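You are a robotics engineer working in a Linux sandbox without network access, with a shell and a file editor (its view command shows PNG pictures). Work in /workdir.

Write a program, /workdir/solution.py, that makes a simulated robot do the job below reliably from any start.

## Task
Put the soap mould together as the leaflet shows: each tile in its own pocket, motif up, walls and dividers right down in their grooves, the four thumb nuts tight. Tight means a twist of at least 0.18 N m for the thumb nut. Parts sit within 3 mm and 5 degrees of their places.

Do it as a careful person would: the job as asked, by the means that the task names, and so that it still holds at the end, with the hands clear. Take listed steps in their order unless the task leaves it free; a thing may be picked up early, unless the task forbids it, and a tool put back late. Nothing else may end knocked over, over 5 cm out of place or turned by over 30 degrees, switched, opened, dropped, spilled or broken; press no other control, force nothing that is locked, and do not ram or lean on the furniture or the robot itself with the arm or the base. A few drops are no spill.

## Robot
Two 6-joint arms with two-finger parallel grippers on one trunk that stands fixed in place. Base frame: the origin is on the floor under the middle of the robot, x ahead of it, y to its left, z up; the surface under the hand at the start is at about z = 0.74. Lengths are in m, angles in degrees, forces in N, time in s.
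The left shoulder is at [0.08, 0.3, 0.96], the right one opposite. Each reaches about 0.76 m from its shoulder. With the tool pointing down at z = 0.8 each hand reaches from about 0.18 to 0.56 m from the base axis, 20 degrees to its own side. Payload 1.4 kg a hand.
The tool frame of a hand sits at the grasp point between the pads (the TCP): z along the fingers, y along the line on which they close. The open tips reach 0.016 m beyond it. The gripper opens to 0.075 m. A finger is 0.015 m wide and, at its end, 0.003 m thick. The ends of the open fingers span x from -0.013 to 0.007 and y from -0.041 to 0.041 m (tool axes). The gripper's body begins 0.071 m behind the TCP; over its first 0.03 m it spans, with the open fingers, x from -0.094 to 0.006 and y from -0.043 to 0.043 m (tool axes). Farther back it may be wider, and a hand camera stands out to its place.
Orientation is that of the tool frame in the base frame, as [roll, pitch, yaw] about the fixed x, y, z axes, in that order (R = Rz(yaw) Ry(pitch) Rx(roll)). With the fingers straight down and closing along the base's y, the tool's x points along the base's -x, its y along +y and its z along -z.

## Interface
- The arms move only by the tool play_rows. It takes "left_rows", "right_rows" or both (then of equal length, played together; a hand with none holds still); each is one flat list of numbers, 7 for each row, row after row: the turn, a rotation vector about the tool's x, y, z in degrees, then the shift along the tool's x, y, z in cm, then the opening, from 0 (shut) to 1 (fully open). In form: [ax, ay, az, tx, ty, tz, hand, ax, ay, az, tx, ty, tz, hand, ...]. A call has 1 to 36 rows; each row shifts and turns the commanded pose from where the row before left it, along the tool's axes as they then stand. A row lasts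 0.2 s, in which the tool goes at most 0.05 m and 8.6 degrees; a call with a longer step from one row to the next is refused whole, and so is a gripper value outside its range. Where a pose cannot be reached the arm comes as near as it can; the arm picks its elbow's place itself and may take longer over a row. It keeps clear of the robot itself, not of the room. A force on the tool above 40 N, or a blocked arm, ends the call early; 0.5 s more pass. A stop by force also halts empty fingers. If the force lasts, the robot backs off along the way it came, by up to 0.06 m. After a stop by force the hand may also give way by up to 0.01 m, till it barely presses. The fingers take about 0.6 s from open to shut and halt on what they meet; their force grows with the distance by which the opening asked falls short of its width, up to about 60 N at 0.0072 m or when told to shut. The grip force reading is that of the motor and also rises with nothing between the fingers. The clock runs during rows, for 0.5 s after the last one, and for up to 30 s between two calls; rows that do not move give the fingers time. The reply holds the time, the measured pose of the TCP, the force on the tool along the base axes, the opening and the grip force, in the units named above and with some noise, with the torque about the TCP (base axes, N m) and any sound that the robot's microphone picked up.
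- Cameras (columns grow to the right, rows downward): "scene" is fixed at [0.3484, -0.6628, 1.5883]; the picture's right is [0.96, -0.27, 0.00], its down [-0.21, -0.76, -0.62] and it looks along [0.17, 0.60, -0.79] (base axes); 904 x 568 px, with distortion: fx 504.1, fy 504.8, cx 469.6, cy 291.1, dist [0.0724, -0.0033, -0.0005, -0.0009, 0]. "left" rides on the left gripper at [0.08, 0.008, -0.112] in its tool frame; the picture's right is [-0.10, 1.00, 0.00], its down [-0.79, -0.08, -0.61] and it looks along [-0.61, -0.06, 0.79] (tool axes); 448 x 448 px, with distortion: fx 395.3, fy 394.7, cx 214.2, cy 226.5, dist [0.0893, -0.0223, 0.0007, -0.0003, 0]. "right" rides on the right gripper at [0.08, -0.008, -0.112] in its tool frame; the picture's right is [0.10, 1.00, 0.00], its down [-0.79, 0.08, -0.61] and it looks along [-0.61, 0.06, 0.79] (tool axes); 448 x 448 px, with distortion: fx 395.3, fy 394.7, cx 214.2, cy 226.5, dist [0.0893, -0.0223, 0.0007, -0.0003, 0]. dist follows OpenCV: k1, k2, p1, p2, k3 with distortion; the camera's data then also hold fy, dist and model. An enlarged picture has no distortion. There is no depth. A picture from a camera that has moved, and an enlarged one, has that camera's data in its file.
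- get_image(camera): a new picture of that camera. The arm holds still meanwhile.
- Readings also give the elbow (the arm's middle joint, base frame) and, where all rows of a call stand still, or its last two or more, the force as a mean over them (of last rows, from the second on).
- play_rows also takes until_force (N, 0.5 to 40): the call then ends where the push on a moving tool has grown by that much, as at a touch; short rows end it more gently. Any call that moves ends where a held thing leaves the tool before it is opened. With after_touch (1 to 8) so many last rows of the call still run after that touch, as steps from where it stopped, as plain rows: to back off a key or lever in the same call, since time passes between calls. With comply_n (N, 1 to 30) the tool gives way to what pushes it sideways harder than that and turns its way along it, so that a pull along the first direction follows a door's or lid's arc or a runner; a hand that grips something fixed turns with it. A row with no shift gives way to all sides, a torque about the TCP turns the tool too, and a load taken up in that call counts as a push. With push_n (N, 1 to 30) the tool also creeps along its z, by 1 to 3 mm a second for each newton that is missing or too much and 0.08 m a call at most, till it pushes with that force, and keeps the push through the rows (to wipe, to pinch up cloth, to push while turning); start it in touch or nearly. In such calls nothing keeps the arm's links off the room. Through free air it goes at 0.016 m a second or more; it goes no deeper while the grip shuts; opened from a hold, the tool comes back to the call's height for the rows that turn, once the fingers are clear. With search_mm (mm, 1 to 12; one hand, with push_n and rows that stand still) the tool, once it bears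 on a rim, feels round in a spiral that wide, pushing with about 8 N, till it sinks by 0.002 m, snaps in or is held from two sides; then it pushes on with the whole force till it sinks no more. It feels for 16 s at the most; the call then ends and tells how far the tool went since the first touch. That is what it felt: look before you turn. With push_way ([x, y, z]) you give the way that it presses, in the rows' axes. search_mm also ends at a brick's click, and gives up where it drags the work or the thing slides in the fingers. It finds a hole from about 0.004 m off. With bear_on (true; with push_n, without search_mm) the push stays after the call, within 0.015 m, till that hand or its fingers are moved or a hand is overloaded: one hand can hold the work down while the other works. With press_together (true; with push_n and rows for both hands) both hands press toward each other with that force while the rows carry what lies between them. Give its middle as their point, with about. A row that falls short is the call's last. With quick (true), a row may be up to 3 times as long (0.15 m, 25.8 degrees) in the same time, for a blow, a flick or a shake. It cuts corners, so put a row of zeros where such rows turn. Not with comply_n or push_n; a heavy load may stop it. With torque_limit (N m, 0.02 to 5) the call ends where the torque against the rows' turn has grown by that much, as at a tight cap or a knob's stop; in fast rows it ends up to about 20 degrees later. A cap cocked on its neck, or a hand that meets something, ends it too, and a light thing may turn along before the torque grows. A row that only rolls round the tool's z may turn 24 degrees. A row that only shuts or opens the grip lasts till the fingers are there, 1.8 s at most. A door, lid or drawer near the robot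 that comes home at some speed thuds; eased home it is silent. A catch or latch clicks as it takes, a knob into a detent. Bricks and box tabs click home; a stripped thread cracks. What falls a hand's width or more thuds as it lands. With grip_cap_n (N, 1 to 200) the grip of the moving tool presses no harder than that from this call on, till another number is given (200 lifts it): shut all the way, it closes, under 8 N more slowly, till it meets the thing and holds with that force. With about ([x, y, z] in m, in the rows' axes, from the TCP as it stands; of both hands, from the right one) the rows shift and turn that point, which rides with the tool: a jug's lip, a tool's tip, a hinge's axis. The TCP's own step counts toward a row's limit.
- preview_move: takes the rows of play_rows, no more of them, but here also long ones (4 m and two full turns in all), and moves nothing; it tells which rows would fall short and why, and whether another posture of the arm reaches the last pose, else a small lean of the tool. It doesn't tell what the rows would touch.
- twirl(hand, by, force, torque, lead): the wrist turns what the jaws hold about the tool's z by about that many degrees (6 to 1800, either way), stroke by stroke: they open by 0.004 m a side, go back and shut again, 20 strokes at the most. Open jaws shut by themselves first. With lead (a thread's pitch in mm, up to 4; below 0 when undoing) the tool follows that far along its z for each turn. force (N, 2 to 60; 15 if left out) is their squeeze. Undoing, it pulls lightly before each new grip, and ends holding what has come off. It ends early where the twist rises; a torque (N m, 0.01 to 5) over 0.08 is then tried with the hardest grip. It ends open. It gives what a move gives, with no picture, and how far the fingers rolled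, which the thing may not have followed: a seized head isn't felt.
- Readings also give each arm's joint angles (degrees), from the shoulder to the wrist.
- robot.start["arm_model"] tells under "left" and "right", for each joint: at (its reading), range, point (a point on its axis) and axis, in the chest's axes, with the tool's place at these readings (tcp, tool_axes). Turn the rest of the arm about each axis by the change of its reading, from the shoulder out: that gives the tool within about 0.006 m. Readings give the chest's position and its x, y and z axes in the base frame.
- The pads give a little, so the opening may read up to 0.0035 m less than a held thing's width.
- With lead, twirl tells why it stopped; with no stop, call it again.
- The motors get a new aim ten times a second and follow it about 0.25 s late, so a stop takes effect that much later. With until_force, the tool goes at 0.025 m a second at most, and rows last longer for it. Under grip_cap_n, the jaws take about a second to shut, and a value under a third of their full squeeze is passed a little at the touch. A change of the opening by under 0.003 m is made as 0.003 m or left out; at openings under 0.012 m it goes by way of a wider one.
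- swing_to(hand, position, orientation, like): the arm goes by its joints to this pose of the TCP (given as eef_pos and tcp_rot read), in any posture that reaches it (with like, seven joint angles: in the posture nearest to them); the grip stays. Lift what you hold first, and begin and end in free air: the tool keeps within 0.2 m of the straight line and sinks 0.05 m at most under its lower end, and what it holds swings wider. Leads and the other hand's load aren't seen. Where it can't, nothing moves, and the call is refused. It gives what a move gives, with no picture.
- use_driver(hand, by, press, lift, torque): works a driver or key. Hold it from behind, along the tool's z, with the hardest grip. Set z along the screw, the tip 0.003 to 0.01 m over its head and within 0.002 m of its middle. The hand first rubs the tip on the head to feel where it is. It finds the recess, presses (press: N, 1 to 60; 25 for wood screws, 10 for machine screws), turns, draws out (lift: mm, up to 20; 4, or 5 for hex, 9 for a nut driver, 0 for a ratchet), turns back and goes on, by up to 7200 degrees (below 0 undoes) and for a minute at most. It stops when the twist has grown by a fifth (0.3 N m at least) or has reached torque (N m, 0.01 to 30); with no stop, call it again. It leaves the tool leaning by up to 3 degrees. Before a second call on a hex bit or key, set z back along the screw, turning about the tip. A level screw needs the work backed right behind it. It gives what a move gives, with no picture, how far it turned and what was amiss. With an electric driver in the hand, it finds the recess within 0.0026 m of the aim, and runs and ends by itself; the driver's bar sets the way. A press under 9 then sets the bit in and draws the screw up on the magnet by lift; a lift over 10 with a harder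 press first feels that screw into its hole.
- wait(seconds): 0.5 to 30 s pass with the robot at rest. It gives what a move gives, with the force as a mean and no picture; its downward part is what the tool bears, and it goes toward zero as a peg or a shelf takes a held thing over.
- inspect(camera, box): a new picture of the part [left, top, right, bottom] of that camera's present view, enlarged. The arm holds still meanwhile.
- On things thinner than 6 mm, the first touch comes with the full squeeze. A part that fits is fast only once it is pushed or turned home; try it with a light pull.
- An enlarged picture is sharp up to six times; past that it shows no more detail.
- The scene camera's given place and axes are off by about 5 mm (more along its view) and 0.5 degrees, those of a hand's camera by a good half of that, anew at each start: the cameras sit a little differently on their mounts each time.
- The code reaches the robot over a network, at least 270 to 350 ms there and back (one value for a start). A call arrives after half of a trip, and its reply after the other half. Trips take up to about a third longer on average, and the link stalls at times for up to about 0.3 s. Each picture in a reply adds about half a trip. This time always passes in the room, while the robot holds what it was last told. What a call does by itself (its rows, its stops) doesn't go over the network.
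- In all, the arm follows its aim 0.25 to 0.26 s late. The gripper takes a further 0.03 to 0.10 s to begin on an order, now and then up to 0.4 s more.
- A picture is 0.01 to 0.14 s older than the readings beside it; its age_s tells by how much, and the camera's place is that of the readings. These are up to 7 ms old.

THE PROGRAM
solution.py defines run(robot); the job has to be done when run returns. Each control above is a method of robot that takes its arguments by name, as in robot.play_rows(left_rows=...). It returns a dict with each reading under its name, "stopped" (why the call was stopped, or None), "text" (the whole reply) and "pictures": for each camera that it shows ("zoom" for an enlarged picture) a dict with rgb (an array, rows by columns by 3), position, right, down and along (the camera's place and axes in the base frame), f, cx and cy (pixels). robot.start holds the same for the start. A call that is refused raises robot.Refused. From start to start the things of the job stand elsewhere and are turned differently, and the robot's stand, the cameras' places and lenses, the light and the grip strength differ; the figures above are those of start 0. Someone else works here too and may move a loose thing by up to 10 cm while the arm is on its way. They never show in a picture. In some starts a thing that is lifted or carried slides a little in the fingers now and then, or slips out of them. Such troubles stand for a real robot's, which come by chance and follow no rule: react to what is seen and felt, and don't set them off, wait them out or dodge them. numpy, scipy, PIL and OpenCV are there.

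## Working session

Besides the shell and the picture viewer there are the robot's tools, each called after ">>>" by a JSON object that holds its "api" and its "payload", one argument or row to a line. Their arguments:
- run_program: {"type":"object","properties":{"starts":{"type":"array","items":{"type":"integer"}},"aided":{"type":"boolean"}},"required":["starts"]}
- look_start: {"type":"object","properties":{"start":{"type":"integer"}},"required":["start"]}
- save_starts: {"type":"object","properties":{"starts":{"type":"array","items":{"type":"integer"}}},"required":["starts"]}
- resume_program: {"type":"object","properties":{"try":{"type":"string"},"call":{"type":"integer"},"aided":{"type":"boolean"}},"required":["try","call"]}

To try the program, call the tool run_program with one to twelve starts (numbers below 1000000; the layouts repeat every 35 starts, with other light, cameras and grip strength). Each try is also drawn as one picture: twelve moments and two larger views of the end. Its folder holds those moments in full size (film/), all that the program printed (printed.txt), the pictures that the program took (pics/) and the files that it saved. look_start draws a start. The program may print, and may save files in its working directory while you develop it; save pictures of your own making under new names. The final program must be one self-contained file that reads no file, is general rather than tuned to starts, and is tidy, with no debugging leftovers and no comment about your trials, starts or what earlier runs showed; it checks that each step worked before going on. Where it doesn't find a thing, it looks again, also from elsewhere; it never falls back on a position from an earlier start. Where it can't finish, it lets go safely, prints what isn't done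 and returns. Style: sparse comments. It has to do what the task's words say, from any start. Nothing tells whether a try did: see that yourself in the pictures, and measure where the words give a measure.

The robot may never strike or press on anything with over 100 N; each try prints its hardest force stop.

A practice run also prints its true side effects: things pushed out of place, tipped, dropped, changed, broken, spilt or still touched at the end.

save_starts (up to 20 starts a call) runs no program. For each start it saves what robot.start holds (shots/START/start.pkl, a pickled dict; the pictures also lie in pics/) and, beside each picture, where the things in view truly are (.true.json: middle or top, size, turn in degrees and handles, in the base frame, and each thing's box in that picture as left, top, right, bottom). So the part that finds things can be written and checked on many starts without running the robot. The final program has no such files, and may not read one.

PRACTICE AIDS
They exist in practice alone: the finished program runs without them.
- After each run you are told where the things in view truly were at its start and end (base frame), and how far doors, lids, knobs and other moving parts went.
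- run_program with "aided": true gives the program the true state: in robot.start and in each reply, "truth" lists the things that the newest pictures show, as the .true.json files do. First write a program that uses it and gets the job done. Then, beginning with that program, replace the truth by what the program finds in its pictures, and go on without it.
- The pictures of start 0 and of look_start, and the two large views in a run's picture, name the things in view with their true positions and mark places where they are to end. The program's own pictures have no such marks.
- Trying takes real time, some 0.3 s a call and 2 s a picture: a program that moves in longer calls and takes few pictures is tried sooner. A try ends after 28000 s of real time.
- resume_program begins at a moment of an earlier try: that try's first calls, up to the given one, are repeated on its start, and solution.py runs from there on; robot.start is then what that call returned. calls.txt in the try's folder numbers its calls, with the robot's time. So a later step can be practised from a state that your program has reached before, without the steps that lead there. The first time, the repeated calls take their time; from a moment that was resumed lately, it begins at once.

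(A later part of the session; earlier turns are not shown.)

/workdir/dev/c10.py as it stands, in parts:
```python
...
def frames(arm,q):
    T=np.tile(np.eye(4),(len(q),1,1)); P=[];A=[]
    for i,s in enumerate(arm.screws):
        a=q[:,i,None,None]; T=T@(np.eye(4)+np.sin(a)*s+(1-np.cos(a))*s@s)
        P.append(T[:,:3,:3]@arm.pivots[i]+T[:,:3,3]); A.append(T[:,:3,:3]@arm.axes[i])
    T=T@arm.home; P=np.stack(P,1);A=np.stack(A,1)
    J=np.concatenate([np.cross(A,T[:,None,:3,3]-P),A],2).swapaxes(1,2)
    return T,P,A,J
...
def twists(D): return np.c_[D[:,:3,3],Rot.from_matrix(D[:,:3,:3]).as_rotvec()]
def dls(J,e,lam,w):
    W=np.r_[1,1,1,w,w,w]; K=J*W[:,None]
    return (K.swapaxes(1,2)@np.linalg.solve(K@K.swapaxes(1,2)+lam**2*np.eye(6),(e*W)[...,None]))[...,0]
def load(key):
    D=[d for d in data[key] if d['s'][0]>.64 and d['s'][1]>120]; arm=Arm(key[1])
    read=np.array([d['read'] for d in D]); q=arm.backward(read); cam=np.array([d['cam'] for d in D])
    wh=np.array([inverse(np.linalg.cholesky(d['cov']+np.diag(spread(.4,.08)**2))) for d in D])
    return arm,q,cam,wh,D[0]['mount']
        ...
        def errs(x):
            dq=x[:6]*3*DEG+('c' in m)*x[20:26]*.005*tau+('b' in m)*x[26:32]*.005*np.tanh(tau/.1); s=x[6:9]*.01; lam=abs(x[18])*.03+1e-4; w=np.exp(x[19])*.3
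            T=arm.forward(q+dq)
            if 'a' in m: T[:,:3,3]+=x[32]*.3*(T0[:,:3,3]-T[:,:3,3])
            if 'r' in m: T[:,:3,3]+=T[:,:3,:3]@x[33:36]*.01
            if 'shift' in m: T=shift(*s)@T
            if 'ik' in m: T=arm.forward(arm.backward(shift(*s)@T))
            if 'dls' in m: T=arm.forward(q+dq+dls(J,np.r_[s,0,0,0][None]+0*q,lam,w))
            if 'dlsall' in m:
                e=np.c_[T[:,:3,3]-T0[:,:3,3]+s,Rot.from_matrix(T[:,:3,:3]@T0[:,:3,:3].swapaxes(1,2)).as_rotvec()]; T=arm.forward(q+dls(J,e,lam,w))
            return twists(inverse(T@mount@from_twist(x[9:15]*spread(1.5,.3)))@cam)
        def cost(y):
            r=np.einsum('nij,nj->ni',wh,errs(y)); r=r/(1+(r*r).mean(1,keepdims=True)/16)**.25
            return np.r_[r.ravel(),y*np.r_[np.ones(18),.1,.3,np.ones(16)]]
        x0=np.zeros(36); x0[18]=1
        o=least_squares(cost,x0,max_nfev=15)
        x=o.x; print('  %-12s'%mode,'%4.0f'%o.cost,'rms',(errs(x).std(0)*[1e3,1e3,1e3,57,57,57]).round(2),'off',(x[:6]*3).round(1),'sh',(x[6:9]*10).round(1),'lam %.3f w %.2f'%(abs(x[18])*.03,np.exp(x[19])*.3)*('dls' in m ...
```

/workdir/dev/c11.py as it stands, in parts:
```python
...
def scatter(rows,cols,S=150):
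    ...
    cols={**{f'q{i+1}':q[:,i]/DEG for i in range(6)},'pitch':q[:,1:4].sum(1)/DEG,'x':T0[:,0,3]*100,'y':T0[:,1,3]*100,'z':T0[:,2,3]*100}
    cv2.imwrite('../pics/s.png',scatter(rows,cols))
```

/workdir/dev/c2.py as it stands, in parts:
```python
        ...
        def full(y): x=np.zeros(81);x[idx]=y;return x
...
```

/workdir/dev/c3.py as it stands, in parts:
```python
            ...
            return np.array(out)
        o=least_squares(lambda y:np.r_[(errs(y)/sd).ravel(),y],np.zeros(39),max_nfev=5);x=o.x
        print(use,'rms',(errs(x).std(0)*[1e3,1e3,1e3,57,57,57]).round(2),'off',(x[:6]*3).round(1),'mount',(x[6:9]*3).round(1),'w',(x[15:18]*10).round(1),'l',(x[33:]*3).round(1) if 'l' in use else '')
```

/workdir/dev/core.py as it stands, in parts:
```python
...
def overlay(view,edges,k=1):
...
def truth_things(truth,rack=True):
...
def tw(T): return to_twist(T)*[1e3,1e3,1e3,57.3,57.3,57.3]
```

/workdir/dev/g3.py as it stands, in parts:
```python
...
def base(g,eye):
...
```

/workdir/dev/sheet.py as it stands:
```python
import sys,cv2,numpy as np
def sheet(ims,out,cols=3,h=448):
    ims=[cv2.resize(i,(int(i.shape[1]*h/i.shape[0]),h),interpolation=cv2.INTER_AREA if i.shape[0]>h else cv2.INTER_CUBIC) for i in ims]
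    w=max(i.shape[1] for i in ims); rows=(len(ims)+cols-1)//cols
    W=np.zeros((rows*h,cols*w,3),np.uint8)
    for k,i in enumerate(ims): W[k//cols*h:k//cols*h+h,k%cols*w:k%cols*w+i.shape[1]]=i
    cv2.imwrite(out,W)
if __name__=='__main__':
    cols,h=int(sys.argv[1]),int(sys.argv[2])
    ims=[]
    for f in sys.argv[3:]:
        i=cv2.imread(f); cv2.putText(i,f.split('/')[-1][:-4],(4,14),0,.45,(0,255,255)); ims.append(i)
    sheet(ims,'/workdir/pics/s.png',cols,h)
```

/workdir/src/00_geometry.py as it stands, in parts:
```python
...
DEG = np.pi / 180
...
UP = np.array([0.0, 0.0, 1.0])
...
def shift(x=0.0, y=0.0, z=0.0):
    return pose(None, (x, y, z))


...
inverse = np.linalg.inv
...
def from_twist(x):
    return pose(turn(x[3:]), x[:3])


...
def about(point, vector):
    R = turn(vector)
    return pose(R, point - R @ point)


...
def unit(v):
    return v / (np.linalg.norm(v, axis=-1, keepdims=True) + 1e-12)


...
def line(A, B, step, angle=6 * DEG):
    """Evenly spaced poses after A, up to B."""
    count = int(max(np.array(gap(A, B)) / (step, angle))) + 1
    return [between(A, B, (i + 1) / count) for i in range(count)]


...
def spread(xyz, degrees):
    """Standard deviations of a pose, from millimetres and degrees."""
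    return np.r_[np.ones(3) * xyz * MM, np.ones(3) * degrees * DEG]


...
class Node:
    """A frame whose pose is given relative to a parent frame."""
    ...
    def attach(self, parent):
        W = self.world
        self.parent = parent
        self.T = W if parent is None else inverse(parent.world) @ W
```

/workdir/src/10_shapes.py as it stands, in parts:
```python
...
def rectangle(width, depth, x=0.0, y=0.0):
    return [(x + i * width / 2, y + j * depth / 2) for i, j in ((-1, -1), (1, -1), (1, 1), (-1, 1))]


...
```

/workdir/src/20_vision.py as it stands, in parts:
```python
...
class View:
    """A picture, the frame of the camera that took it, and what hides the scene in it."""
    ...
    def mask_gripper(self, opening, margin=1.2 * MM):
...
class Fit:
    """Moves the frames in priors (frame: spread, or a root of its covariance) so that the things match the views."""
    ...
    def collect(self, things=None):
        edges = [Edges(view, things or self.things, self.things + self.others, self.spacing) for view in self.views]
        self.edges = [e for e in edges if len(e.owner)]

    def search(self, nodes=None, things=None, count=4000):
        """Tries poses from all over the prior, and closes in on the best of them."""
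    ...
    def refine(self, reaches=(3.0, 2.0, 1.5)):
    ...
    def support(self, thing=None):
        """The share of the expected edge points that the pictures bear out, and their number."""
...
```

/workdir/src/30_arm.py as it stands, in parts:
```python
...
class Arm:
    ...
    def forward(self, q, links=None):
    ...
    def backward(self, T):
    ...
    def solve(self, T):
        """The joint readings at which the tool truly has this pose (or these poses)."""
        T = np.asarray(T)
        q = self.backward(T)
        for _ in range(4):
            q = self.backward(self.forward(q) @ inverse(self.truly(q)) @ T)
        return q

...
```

View /workdir/pics/s.png

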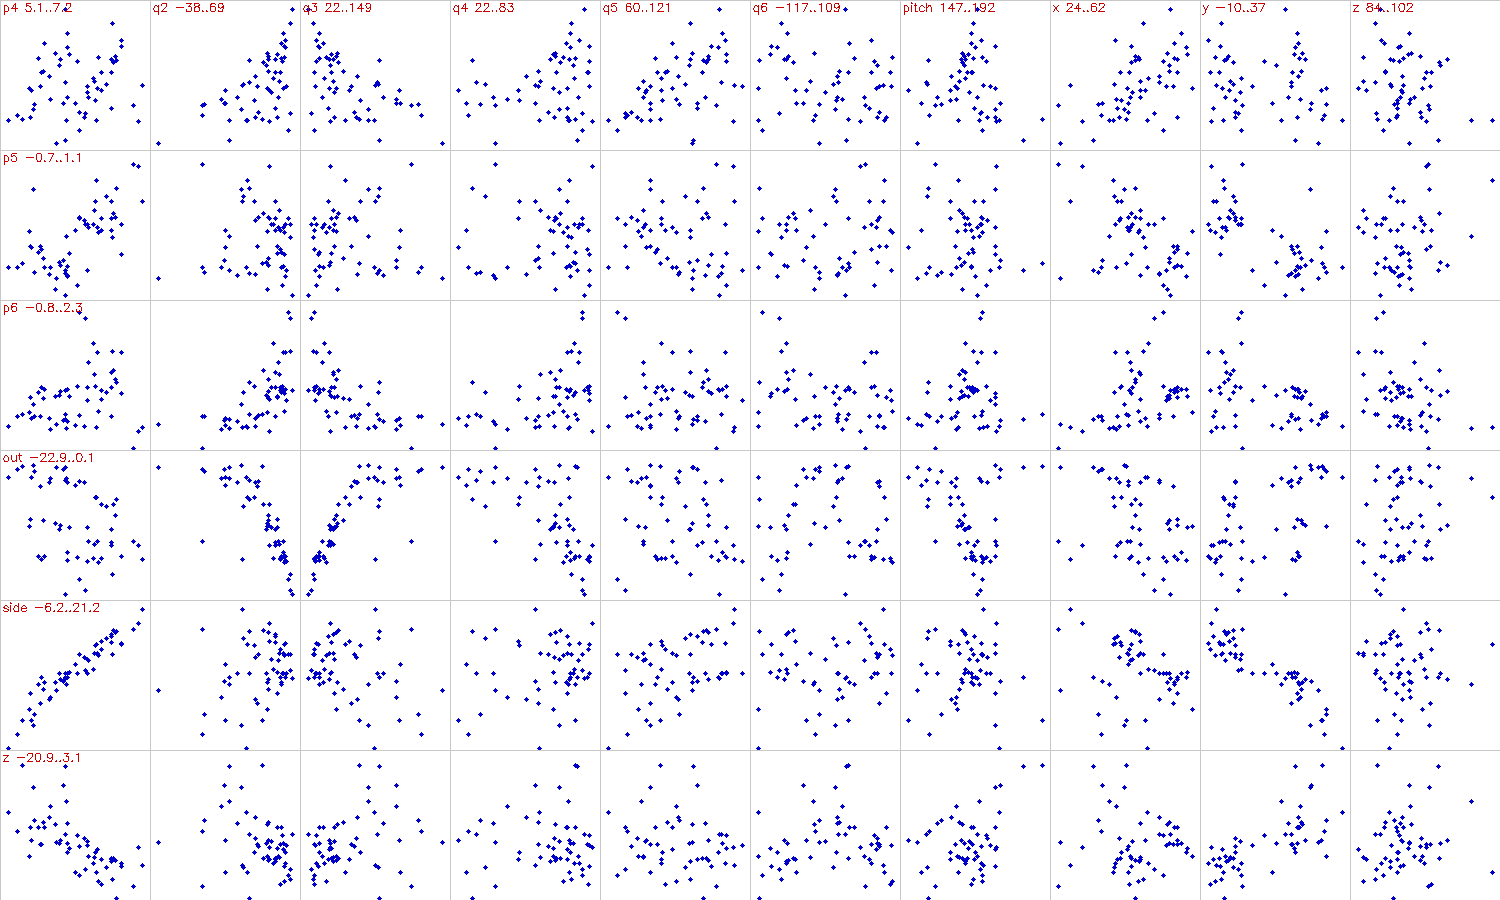

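```bash
cd /workdir/dev && python - <<'EOF'
s=open('c10.py').read()
s=s.replace("if 'shift' in m: T=shift(*s)@T","G=shift(*s)@about(np.array([.4,0,.85]),x[36:39]*DEG)\n            if 'shift' in m: T=G@T")
s=s.replace("arm.backward(shift(*s)@T)","arm.backward(G@T)")
s=s.replace("dls(J,np.r_[s,0,0,0][None]+0*q,lam,w))","dls(J,np.c_[(G@T-T)[:,:3,3],x[36:39]*DEG+0*q[:,:3]],lam,w))")
s=s.replace("e=np.c_[T[:,:3,3]-T0[:,:3,3]+s,","T=G@T; e=np.c_[T[:,:3,3]-T0[:,:3,3],")
s=s.replace("np.ones(16)","np.ones(19)").replace("np.zeros(36)","np.zeros(39)").replace("x[33:]","x[33:36]").replace("'sh',(x[6:9]*10).round(1),","'sh',(x[6:9]*10).round(1),x[36:39].round(1),")
open('c10.py','w').write(s)
EOF
python c10.py shift ik dls dlsall ik+c dls+c
```

```text
('11', 'left') 58
  shift        2164 rms [3.9  2.25 2.24 0.47 0.56 0.49] off [-1.2  2.1 -5.7 10.4 -0.7 -0.7] sh [ 12.6  -3.3 -20.4] [ 0.4 -1.  -0.3]  
  ik           1957 rms [3.19 2.22 1.9  0.48 0.57 0.47] off [-1.1  1.7 -3.5  8.6 -0.7 -0.5] sh [ 14.5  -3.3 -12.7] [ 0.5 -0.9 -0.4]  
  dls          1675 rms [2.84 2.44 1.7  0.5  0.57 0.47] off [-1.5  1.6 -1.6  6.8 -0.7 -0.4] sh [17.  -8.  -6.5] [ 0.5 -0.9 -0.9] lam 0.052 w 16.92 
  dlsall       1655 rms [2.83 2.44 1.65 0.49 0.57 0.47] off [-1.2  1.8 -1.9  6.8 -0.6 -0.6] sh [18.7 -5.9 -6.8] [ 0.5 -1.  -0.5] lam 0.042 w 17.38 
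  ik+c         1812 rms [3.09 2.32 1.9  0.4  0.56 0.45] off [-1.1  0.1 -3.3  8.9 -0.6 -0.5] sh [ 16.3  -4.3 -14.9] [ 0.4 -1.  -0.5]  [-0.    0.1  -0.02  0.6   0.82  0.  ] 
  dls+c        1611 rms [2.78 2.44 1.75 0.44 0.56 0.46] off [-1.8  0.4 -1.6  7.4 -0.6 -0.4] sh [ 15.7 -10.1  -9.9] [ 0.4 -1.  -1.2] lam 0.046 w 14.15 [ 0.    0.07 -0.08  0.52  0.48  0.  ] 
('11', 'right') 54
  shift         805 rms [1.84 2.13 1.26 0.27 0.27 0.4 ] off [ 0.3  0.9  0.4 -3.4  0.3 -1. ] sh [-7.6  0.6  4. ] [-0.5 -0.4 -0.4]  
  ik            805 rms [1.84 2.13 1.26 0.27 0.27 0.4 ] off [ 0.3  0.9  0.4 -3.4  0.3 -1. ] sh [-7.6  0.6  4. ] [-0.5 -0.4 -0.4]  
  dls           762 rms [1.85 2.02 1.22 0.24 0.29 0.38] off [ 2.6  0.8  0.6 -3.6  0.3 -1. ] sh [  4.  -13.1   4.3] [-0.6 -0.5 -2.7] lam 0.005 w 0.05 
  dlsall        775 rms [1.86 2.05 1.24 0.25 0.29 0.39] off [ 0.3  0.8  0.6 -3.6  0.3 -0.7] sh [-7.4  0.7  4. ] [-0.6 -0.5 -0.4] lam 0.009 w 0.11 
  ik+c          784 rms [1.8  2.05 1.27 0.26 0.29 0.4 ] off [ 0.3  0.4 -0.1 -3.4  0.3 -1. ] sh [-7.2  0.9  3.7] [-0.5 -0.4 -0.4]  [-0.    0.03  0.14 -0.02  0.2  -0.  ] 
  dls+c         740 rms [1.83 1.95 1.2  0.25 0.32 0.37] off [ 3.7  0.5 -0.  -3.6  0.3 -1. ] sh [  9.  -19.6   5.2] [-0.6 -0.6 -3.7] lam 0.004 w 0.05 [-0.    0.02  0.15  0.13  0.32 -0.  ] 
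('0', 'left') 59
  shift        1479 rms [2.59 2.12 1.79 0.35 0.36 0.3 ] off [-0.6  1.3 -1.3  3.8 -0.2  0. ] sh [ 9.7 -3.4 -6.1] [ 0.7 -0.8 -0.2]  
  ik           1343 rms [2.29 2.08 1.73 0.36 0.35 0.3 ] off [-0.6  1.1 -0.1  2.8 -0.1  0.1] sh [10.5 -3.6 -0.8] [ 0.7 -0.7 -0.3]  
  dls          1290 rms [2.22 2.11 1.7  0.36 0.35 0.29] off [-2.7  1.1  0.   2.7 -0.1  0.1] sh [ -0.6 -16.6  -1.6] [ 0.7 -0.7 -2.4] lam 0.010 w 5.88 
  dlsall       1297 rms [2.22 2.14 1.71 0.36 0.36 0.29] off [-0.6  1.2 -0.1  2.7 -0.1 -0.1] sh [11.1 -4.1 -1.8] [ 0.7 -0.7 -0.3] lam 0.009 w 5.50 
  ik+c         1299 rms [2.22 2.12 1.69 0.35 0.34 0.28] off [-0.7  0.5 -2.   3.2 -0.1 -0. ] sh [10.8 -4.2 -3.2] [ 0.7 -0.7 -0.2]  [ 0.    0.04  0.31  0.33  0.25 -0.  ] 
  dls+c        1251 rms [2.17 2.12 1.66 0.36 0.34 0.28] off [-4.2  0.5 -1.7  2.9 -0.1  0.1] sh [ -8.7 -25.4  -3.2] [ 0.7 -0.7 -3.9] lam 0.011 w 5.79 [0.   0.03 0.34 0.24 0.1  0.  ] 
('0', 'right') 58
  shift        1249 rms [2.92 3.01 1.91 0.43 0.44 0.36] off [ 0.1  1.4  0.2  1.3  1.7 -2. ] sh [8.3 4.  2.7] [-0.4 -1.2  0.2]  
  ik           1185 rms [2.68 3.04 1.96 0.42 0.44 0.36] off [ 0.1  1.2  0.6  1.   1.8 -2. ] sh [8.7 4.2 3.2] [-0.5 -1.2  0.2]  
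  dls          1005 rms [2.35 2.57 1.73 0.42 0.41 0.35] off [-0.6  0.8  1.4  0.5  1.9 -2. ] sh [ 8.4 10.9  2.1] [-0.5 -0.9  1. ] lam 0.058 w 0.44 
  dlsall       1001 rms [2.35 2.57 1.73 0.42 0.41 0.35] off [ 0.1  0.9  1.3  0.5  2.  -1.6] sh [12.1  6.6  2.2] [-0.5 -0.9  0.3] lam 0.059 w 0.43 
  ik+c         1093 rms [2.55 3.1  1.92 0.42 0.45 0.37] off [ 0.1  0.6 -1.   0.8  1.8 -2. ] sh [9.5 5.1 5.7] [-0.3 -1.3  0.2]  [-0.    0.04  0.43 -0.18  1.09  0.  ] 
  dls+c         959 rms [2.27 2.62 1.66 0.41 0.41 0.36] off [-1.5 -0.1  0.5  0.8  1.9 -2. ] sh [ 4.  16.4  1.1] [-0.4 -0.9  1.8] lam 0.049 w 0.35 [-0.    0.05  0.21 -0.11  0.58  0.  ] 
('14', 'left') 58
  shift        1030 rms [2.12 2.25 1.38 0.32 0.29 0.22] off [-0.7  0.3 -0.6  3.4 -0.9  0.3] sh [ 10.   -1.9 -11.9] [ 0.4 -0.5 -0.3]  
  ik           1010 rms [2.1  2.1  1.41 0.32 0.29 0.21] off [-0.7  0.3 -0.1  2.9 -0.9  0.4] sh [10.3 -1.5 -9.2] [ 0.4 -0.4 -0.4]  
  dls           900 rms [1.76 2.12 1.28 0.32 0.3  0.22] off [-1.1  0.1  0.4  2.5 -0.9  0.5] sh [ 9.6 -5.  -9.2] [ 0.5 -0.4 -0.9] lam 0.037 w 4.30 
  dlsall        900 rms [1.75 2.13 1.28 0.32 0.3  0.22] off [-0.7  0.1  0.4  2.5 -0.9  0.4] sh [12.  -2.2 -9.1] [ 0.5 -0.4 -0.4] lam 0.035 w 4.26 
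  ik+c          928 rms [2.   2.1  1.32 0.31 0.29 0.21] off [-0.7 -0.2  0.7  3.2 -0.9  0.4] sh [ 10.4  -1.5 -10.4] [ 0.5 -0.4 -0.4]  [ 0.    0.03 -0.2   0.82 -0.13 -0.  ] 
  dls+c         843 rms [1.7  2.11 1.2  0.33 0.29 0.21] off [-0.9  0.1  1.1  2.6 -0.9  0.4] sh [10.7 -3.2 -9. ] [ 0.5 -0.4 -0.6] lam 0.035 w 5.14 [-0.    0.   -0.18  0.65 -0.24 -0.  ] 
('14', 'right') 53
  shift        1217 rms [2.98 3.14 2.61 0.57 0.39 0.4 ] off [ 0.3  0.9  1.5 -5.1 -0.4  4.2] sh [-9.4 -5.9  6. ] [-0.6 -0.5 -0.1]  
  ik           1217 rms [2.98 3.14 2.61 0.57 0.39 0.4 ] off [ 0.3  0.9  1.5 -5.1 -0.4  4.2] sh [-9.4 -5.9  6. ] [-0.6 -0.5 -0.1]  
  dls          1211 rms [2.9  3.17 2.64 0.57 0.4  0.4 ] off [ 0.9  0.9  1.4 -5.  -0.4  4.2] sh [-6.4 -9.3  5.6] [-0.6 -0.6 -0.7] lam 0.018 w 0.80 
  dlsall       1189 rms [2.91 3.12 2.61 0.57 0.39 0.39] off [ 0.3  0.9  1.5 -5.1 -0.3  4.4] sh [-9.2 -5.6  5.8] [-0.6 -0.6 -0.1] lam 0.017 w 0.77 
  ik+c         1087 rms [2.75 3.2  2.52 0.54 0.42 0.37] off [ 0.3 -0.4  0.5 -5.2 -0.2  4.2] sh [-8.3 -4.9  5.7] [-0.4 -0.5 -0.1]  [ 0.    0.07  0.35 -0.29  0.41 -0.  ] 
  dls+c        1078 rms [2.64 3.22 2.53 0.54 0.42 0.37] off [ 1.1 -0.5  0.5 -5.  -0.3  4.2] sh [-4.7 -9.3  5. ] [-0.4 -0.5 -0.8] lam 0.021 w 4.35 [ 0.    0.08  0.3  -0.27  0.32 -0.  ] 
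```

```bash
cd /workdir/dev && cat > c12.py <<'EOF'
from c11 import *
S=290; W=np.full((3*S,6*S,3),255,np.uint8)
for k,key in enumerate(data):
    arm,q,cam,wh,mount=load(key); T0,P,A,J=frames(arm,q); T=cam@inverse(mount); qt=arm.backward(T); dq=(qt-q)/DEG
    dp=(T[:,:3,3]-T0[:,:3,3])*1e3; side=A[:,1]; out=np.cross(side,UP)
    for i,(v,rng,name) in enumerate(((dq[:,2],25,'dq3'),((dp*out).sum(1),25,'out'),(dp[:,2],25,'z'))):
        cv2.rectangle(W,(k*S,i*S),(k*S+S,i*S+S),(0,0,0)); cv2.putText(W,f'{key} {name}',(k*S+4,i*S+14),0,.45,(0,0,200))
        for g in (-20,-10,0,10,20): cv2.line(W,(k*S,int(i*S+S/2-g/rng*S/2)),(k*S+S,int(i*S+S/2-g/rng*S/2)),(200,200,200))
        for g in (30,50,70,90): cv2.line(W,(int(k*S+(g-15)/110*S),i*S),(int(k*S+(g-15)/110*S),i*S+S),(200,200,200))
        for a,b,c in zip(q[:,2]/DEG,v,q[:,0]/DEG):
            c=np.clip((c+10)/60,0,1); cv2.circle(W,(int(k*S+min((a-15)/110,.99)*S),int(i*S+S/2-np.clip(b/rng,-1,1)*S/2)),3,(int(255*(1-c)),0,int(255*c)),-1)
cv2.imwrite('../pics/s.png',W)
EOF
python c12.py
```

```text
(no output)
```

View /workdir/pics/s.png

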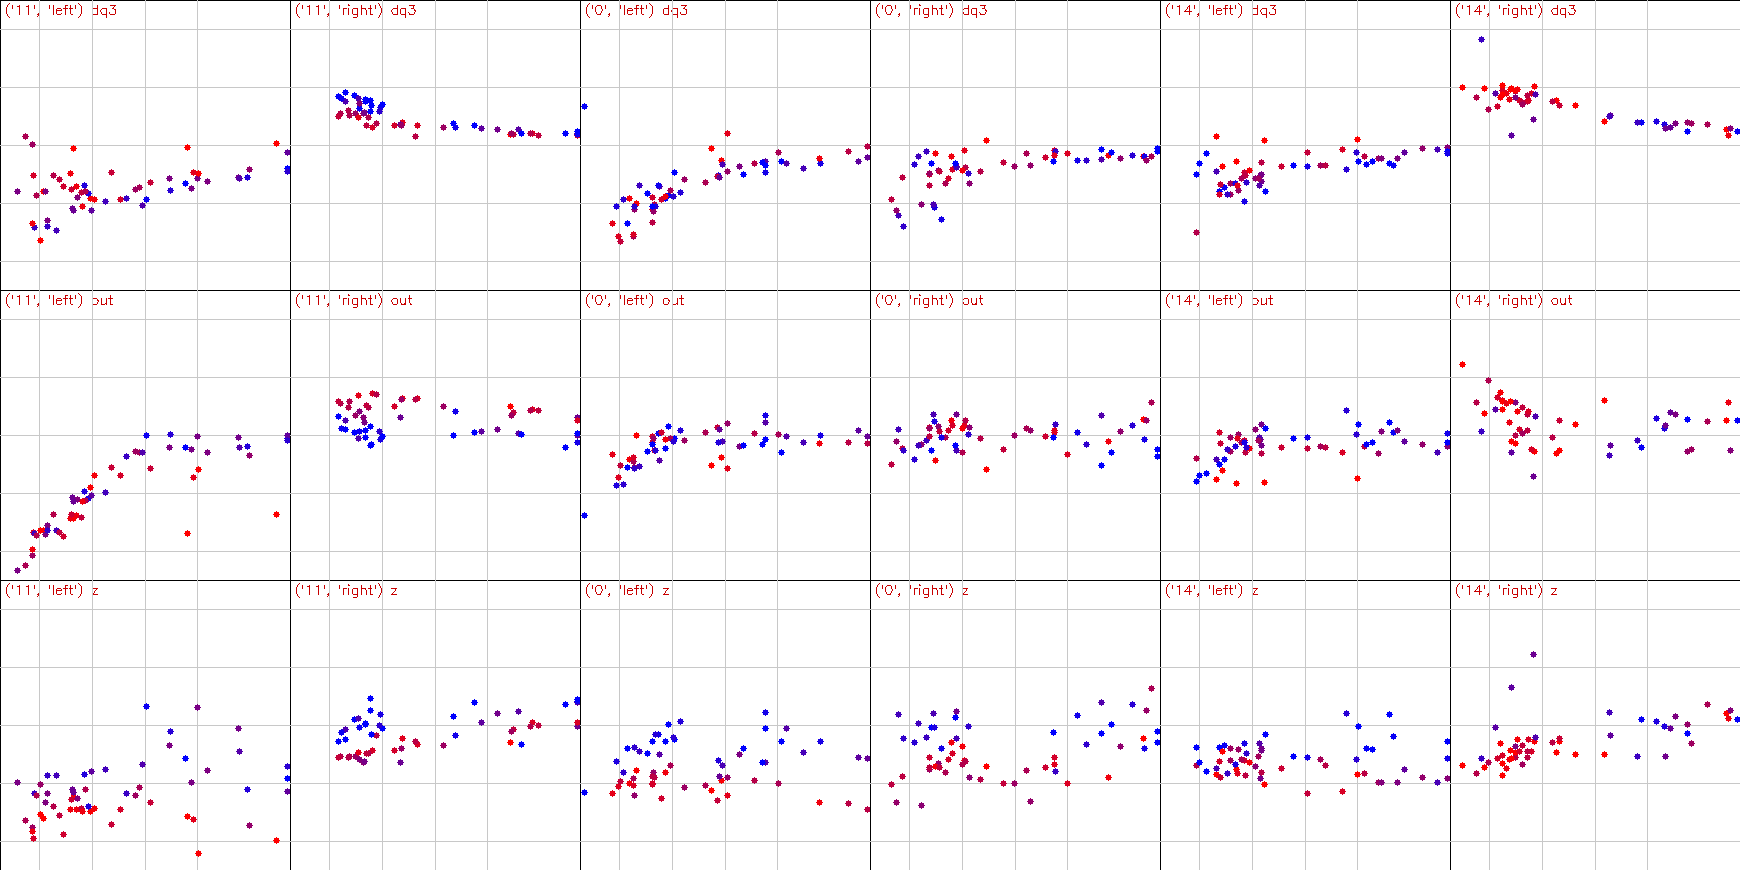

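```bash
cd /workdir/dev && python - <<'EOF'
s=open('c10.py').read()
s=s.replace("            return twists(inverse(T@mount","""            if 'clip' in m:
                T=G@T; T=clipped(arm,T,q[:,2]+('o' in m)*dq[:,2],(9+x[18])*DEG,w)
            return twists(inverse(T@mount""")
s=s.replace("def load(key):","""def clipped(arm,T,q3,L,w):
    x,z=T[:,:3,0],T[:,:3,2]; wrist=T[:,:3,3]-.1663*z-.044*x-arm.foot; out=unit(wrist*(1,1,0)); side=np.cross(UP,out)
    down=unit(z-side*(z*side).sum(1,keepdims=True)); w4=wrist-.02*out-.074*down; d=np.linalg.norm(w4,axis=1); u=unit(w4)
    D=lambda q:np.sqrt(.264**2+.06**2+.245**2+2*.264*np.hypot(.06,.245)*np.cos(np.maximum(q-np.arctan2(.06,.245),0)))
    deficit=np.clip(d,D(q3+L),D(q3-L))-d
    n=np.c_[u,np.cross(w4+.02*out+arm.foot-T[:,:3,3],u)]; g=n*np.r_[1,1,1,[w**-2]*3]; c=g*(deficit/(g*n).sum(1))[:,None]
    T=T.copy(); T[:,:3,3]+=c[:,:3]; T[:,:3,:3]=Rot.from_rotvec(c[:,3:]).as_matrix()@T[:,:3,:3]; return T
def load(key):""")
s=s.replace("*('dls' in mode),","*('dls' in mode),'L %.1f w %.2f'%(9+x[18],np.exp(x[19])*.3)*('clip' in m),")
open('c10.py','w').write(s)
EOF
python c10.py clip clip+o clip+c clip+c+b clip+r
```

```text
('11', 'left') 58
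  clip         1510 rms [2.49 2.25 1.58 0.49 0.57 0.47] off [-1.1  1.2 -0.8  6.2 -0.7 -0.3] sh [18.3 -3.9 -5.6] [ 0.6 -0.8 -0.6]  L 8.2 w 19.60 
  clip+o       1510 rms [2.49 2.25 1.58 0.49 0.57 0.47] off [-1.1  1.2 -0.8  6.2 -0.7 -0.3] sh [18.3 -3.9 -5.6] [ 0.6 -0.8 -0.6]  L 7.4 w 19.04 
  clip+c       1441 rms [2.4  2.27 1.64 0.43 0.55 0.46] off [-1.1  0.2 -0.8  6.7 -0.7 -0.3] sh [19.  -4.3 -7.8] [ 0.5 -0.9 -0.6]  L 8.4 w 16.65 [-0.    0.07 -0.07  0.47  0.66  0.  ] 
  clip+c+b     1430 rms [2.39 2.27 1.63 0.43 0.55 0.46] off [-1.1  0.4 -0.7  6.4 -0.7 -0.3] sh [18.9 -4.3 -6.4] [ 0.5 -1.  -0.6]  L 8.5 w 15.36 [ 0.    0.06 -0.05  0.24 -0.02 -0.  ] [ 0.    0.   -0.01  0.17  0.16 -0.  ] 
  clip+r       1491 rms [2.38 2.29 1.57 0.49 0.57 0.47] off [-1.1  1.2 -0.8  6.2 -0.7 -0.3] sh [18.6 -4.1 -6.4] [ 0.6 -0.9 -0.6]  L 9.0 w 18.77  [-0.3  0.6 -4.7]
('11', 'right') 54
  clip          785 rms [1.91 2.13 1.24 0.27 0.3  0.38] off [ 0.3  0.8  0.4 -3.4  0.3 -1.1] sh [-7.6  0.7  3.5] [-0.6 -0.4 -0.4]  L 7.0 w 0.08 
  clip+o        785 rms [1.91 2.13 1.24 0.27 0.3  0.38] off [ 0.3  0.8  0.4 -3.4  0.3 -1.1] sh [-7.6  0.7  3.6] [-0.6 -0.4 -0.4]  L 6.6 w 0.08 
  clip+c        768 rms [1.87 2.07 1.24 0.26 0.32 0.38] off [ 0.3  0.4 -0.  -3.4  0.3 -1.1] sh [-7.4  0.9  3.6] [-0.6 -0.4 -0.4]  L 7.1 w 0.08 [-0.    0.02  0.13  0.03  0.18  0.  ] 
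  clip+c+b      776 rms [1.8  2.07 1.25 0.26 0.29 0.39] off [ 0.3  0.4 -0.1 -3.4  0.3 -1. ] sh [-7.3  0.9  4.1] [-0.5 -0.5 -0.4]  L 8.7 w 0.18 [-0.    0.03  0.14 -0.19 -0.13 -0.  ] [ 0.    0.   -0.    0.09  0.08 -0.  ] 
  clip+r        782 rms [1.91 2.09 1.24 0.26 0.3  0.38] off [ 0.3  0.8  0.4 -3.4  0.3 -1. ] sh [-7.6  0.7  3.5] [-0.6 -0.4 -0.4]  L 6.2 w 0.03  [-0.7 -0.8 -1.7]
('0', 'left') 59
  clip         1262 rms [2.16 2.07 1.75 0.35 0.35 0.29] off [-0.6  1.   0.   2.7 -0.1  0.1] sh [11.1 -3.5 -2.3] [ 0.7 -0.7 -0.3]  L 8.8 w 16.04 
  clip+o       1262 rms [2.16 2.07 1.75 0.35 0.35 0.29] off [-0.6  1.   0.   2.7 -0.1  0.1] sh [11.1 -3.5 -2.3] [ 0.7 -0.7 -0.3]  L 8.8 w 12.60 
  clip+c       1225 rms [2.13 2.09 1.72 0.35 0.34 0.27] off [-0.6  0.6 -1.8  2.8 -0.1  0.1] sh [11.3 -3.8 -2.4] [ 0.7 -0.7 -0.3]  L 8.9 w 10.28 [-0.    0.02  0.36  0.21  0.16 -0.  ] 
  clip+c+b     1218 rms [2.14 2.09 1.7  0.34 0.34 0.27] off [-0.6  0.7 -1.6  2.7 -0.1  0. ] sh [11.2 -4.  -2. ] [ 0.7 -0.7 -0.3]  L 9.2 w 10.19 [-0.    0.02  0.33 -0.01 -0.34 -0.  ] [ 0.    0.01 -0.01  0.14  0.11 -0.  ] 
  clip+r       1243 rms [2.09 2.04 1.72 0.35 0.35 0.29] off [-0.6  1.  -0.   2.7 -0.1  0.1] sh [11.  -3.3 -2.6] [ 0.7 -0.7 -0.3]  L 9.2 w 11.92  [ 1.  -0.9 -2.1]
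('0', 'right') 58
  clip         1071 rms [2.52 2.7  1.79 0.42 0.41 0.35] off [ 0.1  0.8  1.6  0.2  1.8 -1.9] sh [11.   5.3  3.3] [-0.5 -1.   0.3]  L 3.7 w 0.49 
  clip+o       1071 rms [2.52 2.7  1.79 0.42 0.41 0.35] off [ 0.1  0.8  1.6  0.2  1.8 -1.9] sh [11.   5.3  3.3] [-0.5 -1.   0.3]  L 5.3 w 0.49 
  clip+c       1011 rms [2.4  2.78 1.76 0.41 0.42 0.35] off [ 0.1  0.3 -0.1  0.4  1.9 -2. ] sh [11.3  6.1  4.5] [-0.4 -1.1  0.2]  L 4.3 w 0.39 [ 0.    0.04  0.38 -0.19  0.81  0.  ] 
  clip+c+b     1003 rms [2.4  2.79 1.76 0.4  0.42 0.35] off [ 0.1  0.3 -0.1  0.3  1.9 -2. ] sh [11.2  6.1  5.3] [-0.4 -1.1  0.2]  L 4.4 w 0.39 [ 0.    0.04  0.38 -0.42  0.27 -0.  ] [ 0.    0.   -0.    0.11  0.13  0.  ] 
  clip+r       1043 rms [2.49 2.62 1.71 0.42 0.41 0.35] off [ 0.1  0.8  1.5  0.3  1.9 -2.1] sh [11.   5.7  3.2] [-0.5 -0.9  0.3]  L 2.8 w 0.45  [1.6 0.9 0.4]
('14', 'left') 58
  clip          907 rms [1.67 2.08 1.38 0.32 0.3  0.22] off [-0.6  0.1  0.3  2.6 -0.9  0.5] sh [10.9 -1.  -8.7] [ 0.5 -0.4 -0.4]  L 6.1 w 7.57 
  clip+o        907 rms [1.67 2.08 1.38 0.32 0.3  0.22] off [-0.6  0.1  0.3  2.6 -0.9  0.5] sh [10.9 -1.  -8.7] [ 0.5 -0.4 -0.4]  L 6.5 w 7.68 
  clip+c        844 rms [1.61 2.07 1.29 0.32 0.29 0.21] off [-0.6 -0.2  1.2  2.9 -0.9  0.5] sh [ 10.7  -1.1 -10. ] [ 0.5 -0.4 -0.4]  L 6.6 w 7.07 [-0.    0.02 -0.24  0.75 -0.17 -0.  ] 
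  clip+c+b      810 rms [1.61 2.06 1.24 0.33 0.27 0.21] off [-0.6 -0.   1.2  2.7 -0.9  0.5] sh [10.7 -1.  -9.2] [ 0.5 -0.4 -0.4]  L 6.4 w 7.39 [-0.    0.01 -0.21  0.07 -0.58  0.  ] [-0.   -0.    0.01  0.28  0.08  0.  ] 
  clip+r        903 rms [1.68 2.08 1.36 0.32 0.3  0.22] off [-0.6  0.1  0.3  2.6 -0.9  0.6] sh [10.8 -0.9 -8.6] [ 0.5 -0.4 -0.4]  L 6.2 w 8.23  [-0.4  0.6  1.4]
('14', 'right') 53
  clip         1182 rms [2.84 3.21 2.6  0.57 0.4  0.39] off [ 0.3  1.   1.4 -5.1 -0.4  4.2] sh [-9.7 -6.2  6.4] [-0.5 -0.5 -0.1]  L 9.3 w 0.44 
  clip+o       1183 rms [2.85 3.21 2.59 0.57 0.4  0.39] off [ 0.3  1.   1.4 -5.1 -0.4  4.2] sh [-9.7 -6.1  6.3] [-0.5 -0.5 -0.1]  L 8.4 w 0.49 
  clip+c       1050 rms [2.57 3.24 2.54 0.53 0.43 0.36] off [ 0.4 -0.3  0.3 -5.2 -0.2  4.2] sh [-8.9 -5.3  6.6] [-0.3 -0.5 -0.1]  L 8.9 w 0.64 [-0.    0.07  0.34 -0.22  0.43  0.  ] 
  clip+c+b     1037 rms [2.56 3.21 2.51 0.51 0.42 0.36] off [ 0.4 -0.4  0.4 -5.  -0.2  4.3] sh [-8.7 -5.4  6.5] [-0.3 -0.6 -0.1]  L 8.8 w 0.73 [ 0.    0.08  0.31  0.19 -0.06 -0.  ] [-0.   -0.    0.   -0.18  0.12  0.  ] 
  clip+r       1177 rms [2.84 3.24 2.59 0.57 0.39 0.39] off [ 0.3  1.   1.3 -5.1 -0.4  4.2] sh [-9.8 -6.3  6.5] [-0.5 -0.5 -0.1]  L 9.3 w 0.44  [ 0.8  0.6 -1.4]
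```

```bash
cd /workdir/dev && cat > c13.py <<'EOF'
from c11 import *
key=(sys.argv[1],sys.argv[2])
arm,q,cam,wh,mount=load(key); T0,P,A,J=frames(arm,q)
def model(x):
    G=shift(*x[6:9]*.01)@about(np.array([.4,0,.85]),x[15:18]*DEG)
    return clipped(arm,G@arm.forward(q+x[:6]*3*DEG),q[:,2],(8.5+x[18])*DEG,10),mount@from_twist(x[9:15]*spread(1.5,.3))
def cost(x):
    T,M=model(x); r=np.einsum('nij,nj->ni',wh,twists(inverse(T@M)@cam)); r=r/(1+(r*r).mean(1,keepdims=True)/16)**.25
    return np.r_[r.ravel(),x]
x=least_squares(cost,np.zeros(19),max_nfev=15).x; T0,M=model(x); T=cam@inverse(M); print(x[9:15]*[1.5,1.5,1.5,.3,.3,.3])
w=Rot.from_matrix(T[:,:3,:3]@T0[:,:3,:3].swapaxes(1,2)).as_rotvec()
a=np.linalg.solve(A[:,3:].swapaxes(1,2),w[...,None])[...,0]/DEG; dp=(T[:,:3,3]-T0[:,:3,3])*1e3
side=A[:,1]; out=np.cross(side,UP)
rows=dict(p4=a[:,0],p5=a[:,1],p6=a[:,2],out=(dp*out).sum(1),side=(dp*side).sum(1),z=dp[:,2])
cols={**{f'q{i+1}':q[:,i]/DEG for i in range(6)},'pitch':q[:,1:4].sum(1)/DEG,'x':T0[:,0,3]*100,'y':T0[:,1,3]*100,'z':T0[:,2,3]*100}
cv2.imwrite('../pics/s.png',scatter(rows,cols))
EOF
python c13.py 11 left
```

```text
[ 0.5    0.843 -0.567 -0.157 -0.096 -0.123]
```

View /workdir/pics/s.png

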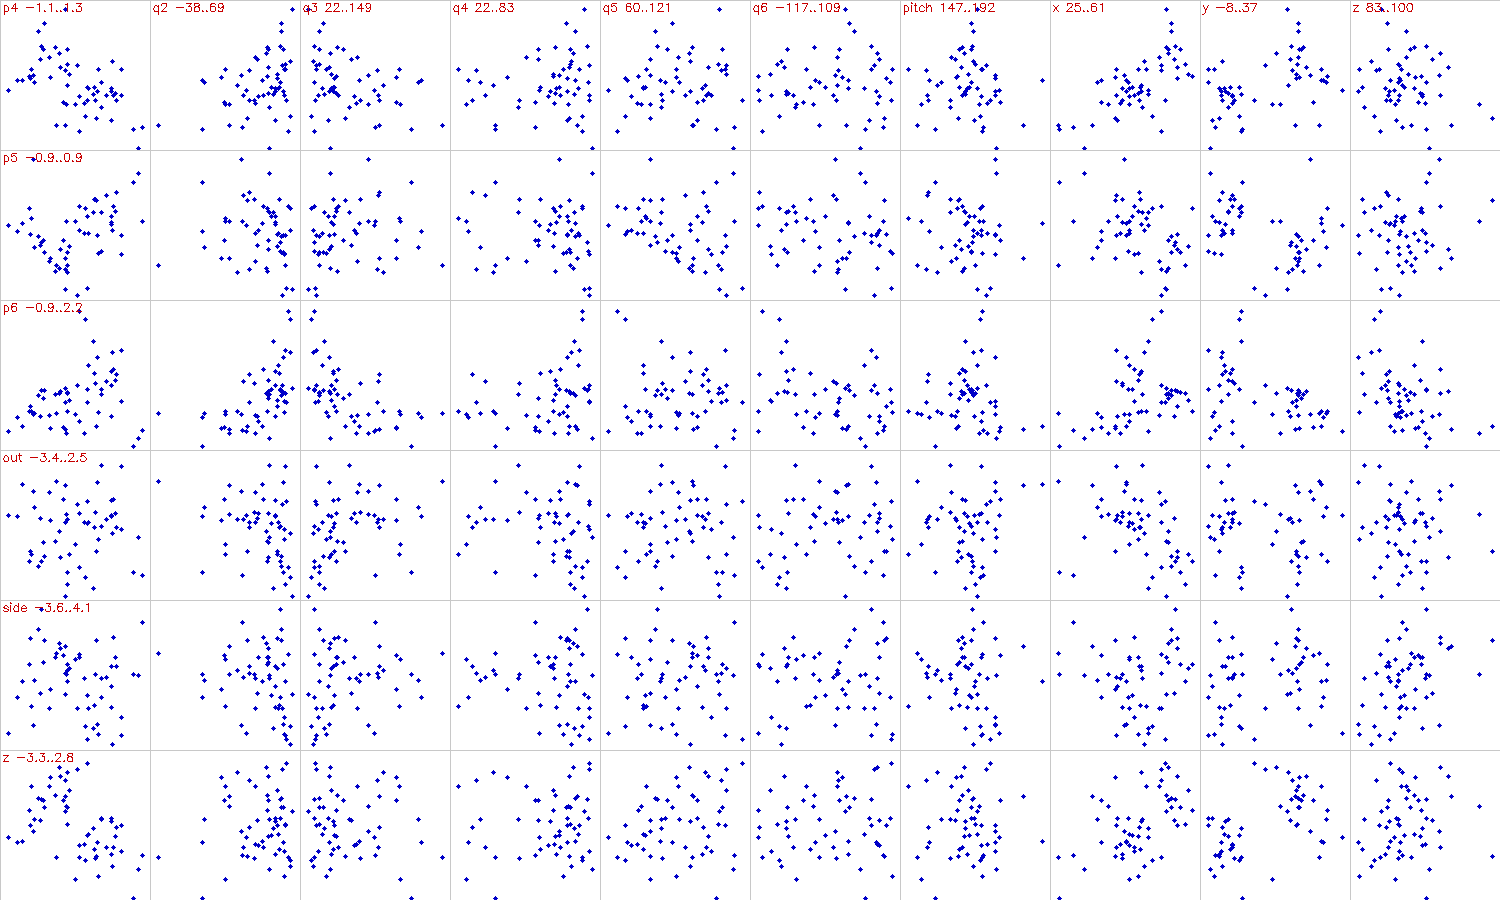

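```bash
cd /workdir/dev && cat > c14.py <<'EOF'
from core import *
data={**pickle.load(open('cal_11.pkl','rb')),**pickle.load(open('cal_0.pkl','rb'))}
ims=[]
for s in ('0','14'):
    L=pickle.load(open(f'../runs/013_start{s}/log.pkl','rb')); print(L['truth'][0])
    D=data[s,'left']+data[s,'right']
    for i in (0,1,2,3,4,6,7,59,60,61,62,63,64,65):
        things=truth_things(L['truth']); base=things[0]; l=L['log'][i]
        v=View(l['pic'],Node(l['mount'],Node(np.eye(4)))).mask_gripper(l['opening']); cam=v.camera=Node(D[i]['cam'])
        Fit([v],[base],{cam:spread(3,.5)},things).search().refine()
        rest=things[1:]; grp=Node(base.T.copy())
        for t in rest: t.attach(grp)
        f=Fit([v],rest,{grp:spread((.5,.5,5),(0,0,.2))},things).search().refine()
        print(s,i,'%.2f/%d'%f.support(),tw(inverse(base.T)@grp.T).round(1),end=' | ')
        for t in rest: t.attach(None)
        f=Fit([v],things,{},things); f.collect()
        if i in(2,4,62,63): ims.append(overlay(v,f.edges))
        print()
sheet(ims,'../pics/s.png',4,448)
EOF
python c14.py
```

```text
{'name': 'mould base', 'centre': [0.473, 0.01, 0.786], 'size': [0.26, 0.2, 0.091], 'yaw': -91.0, 'tilt': 0, 'foot_top_z': [0.74, 0.831]}
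0 0 0.73/11 [-0.  -0.  -4.2  0.   0.  -0. ] | 
0 1 0.75/185 [ 0.1  0.6 -4.6  0.   0.  -0.1] | 
0 2 0.75/153 [ 0.2  0.1 -3.6  0.   0.  -0.1] | 
0 3 0.70/141 [ 0.2  0.1 -4.   0.   0.  -0.1] | 
0 4 0.74/249 [ 0.   0.2 -4.1  0.   0.  -0.1] | 
0 6 0.61/160 [ 0.2  0.5 -4.9  0.   0.  -0.3] | 
0 7 0.80/139 [-0.3  0.4 -3.5  0.   0.  -0.3] | 
0 59 0.89/98 [ 0.5  0.3 -4.6  0.   0.  -0.1] | 
0 60 0.82/19 [ 0.   0.1 -2.3  0.   0.   0.1] | 
0 61 0.72/273 [-0.2  0.4 -4.3  0.   0.  -0.1] | 
0 62 0.84/225 [-0.1  0.9 -4.1  0.   0.  -0.3] | 
0 63 0.72/87 [ 0.   0.4 -2.8  0.   0.  -0.1] | 
0 64 0.76/81 [ 0.1  0.2 -5.1  0.   0.  -0.1] | 
0 65 0.93/127 [-0.3  0.2 -3.6  0.   0.  -0.2] | 
{'name': 'mould base', 'centre': [0.458, 0.078, 0.786], 'size': [0.26, 0.2, 0.091], 'yaw': -89.0, 'tilt': 0, 'foot_top_z': [0.74, 0.831]}
14 0 0.76/82 [-0.2 -0.2 -4.   0.   0.  -0.1] | 
14 1 0.72/93 [-0.6 -0.1 -3.9  0.   0.  -0.1] | 
14 2 0.75/67 [-0.1  0.1 -5.2  0.   0.   0. ] | 
14 3 0.72/185 [-0.6  0.  -4.2  0.   0.  -0.1] | 
14 4 0.77/5 [-0.1 -0.  -3.9  0.   0.   0. ] | 
14 6 0.75/155 [ 0.1  0.2 -5.4  0.   0.  -0.1] | 
14 7 0.99/0 [-0.   0.  -1.7  0.   0.   0. ] | 
14 59 0.81/18 [-0.1  0.2 -2.2  0.   0.  -0.1] | 
14 60 0.72/128 [-0.4  0.2 -4.4  0.   0.  -0.1] | 
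14 61 0.80/184 [-0.2 -0.3 -3.6  0.   0.  -0.1] | 
14 62 0.75/211 [-0.7 -0.3 -3.9  0.   0.  -0.2] | 
14 63 0.78/123 [ 0.2  0.  -5.2  0.   0.  -0. ] | 
14 64 0.70/114 [-0.1  0.1 -3.2  0.   0.  -0.1] | 
14 65 0.78/255 [-0.6  0.  -4.1  0.   0.  -0.2] | 
```

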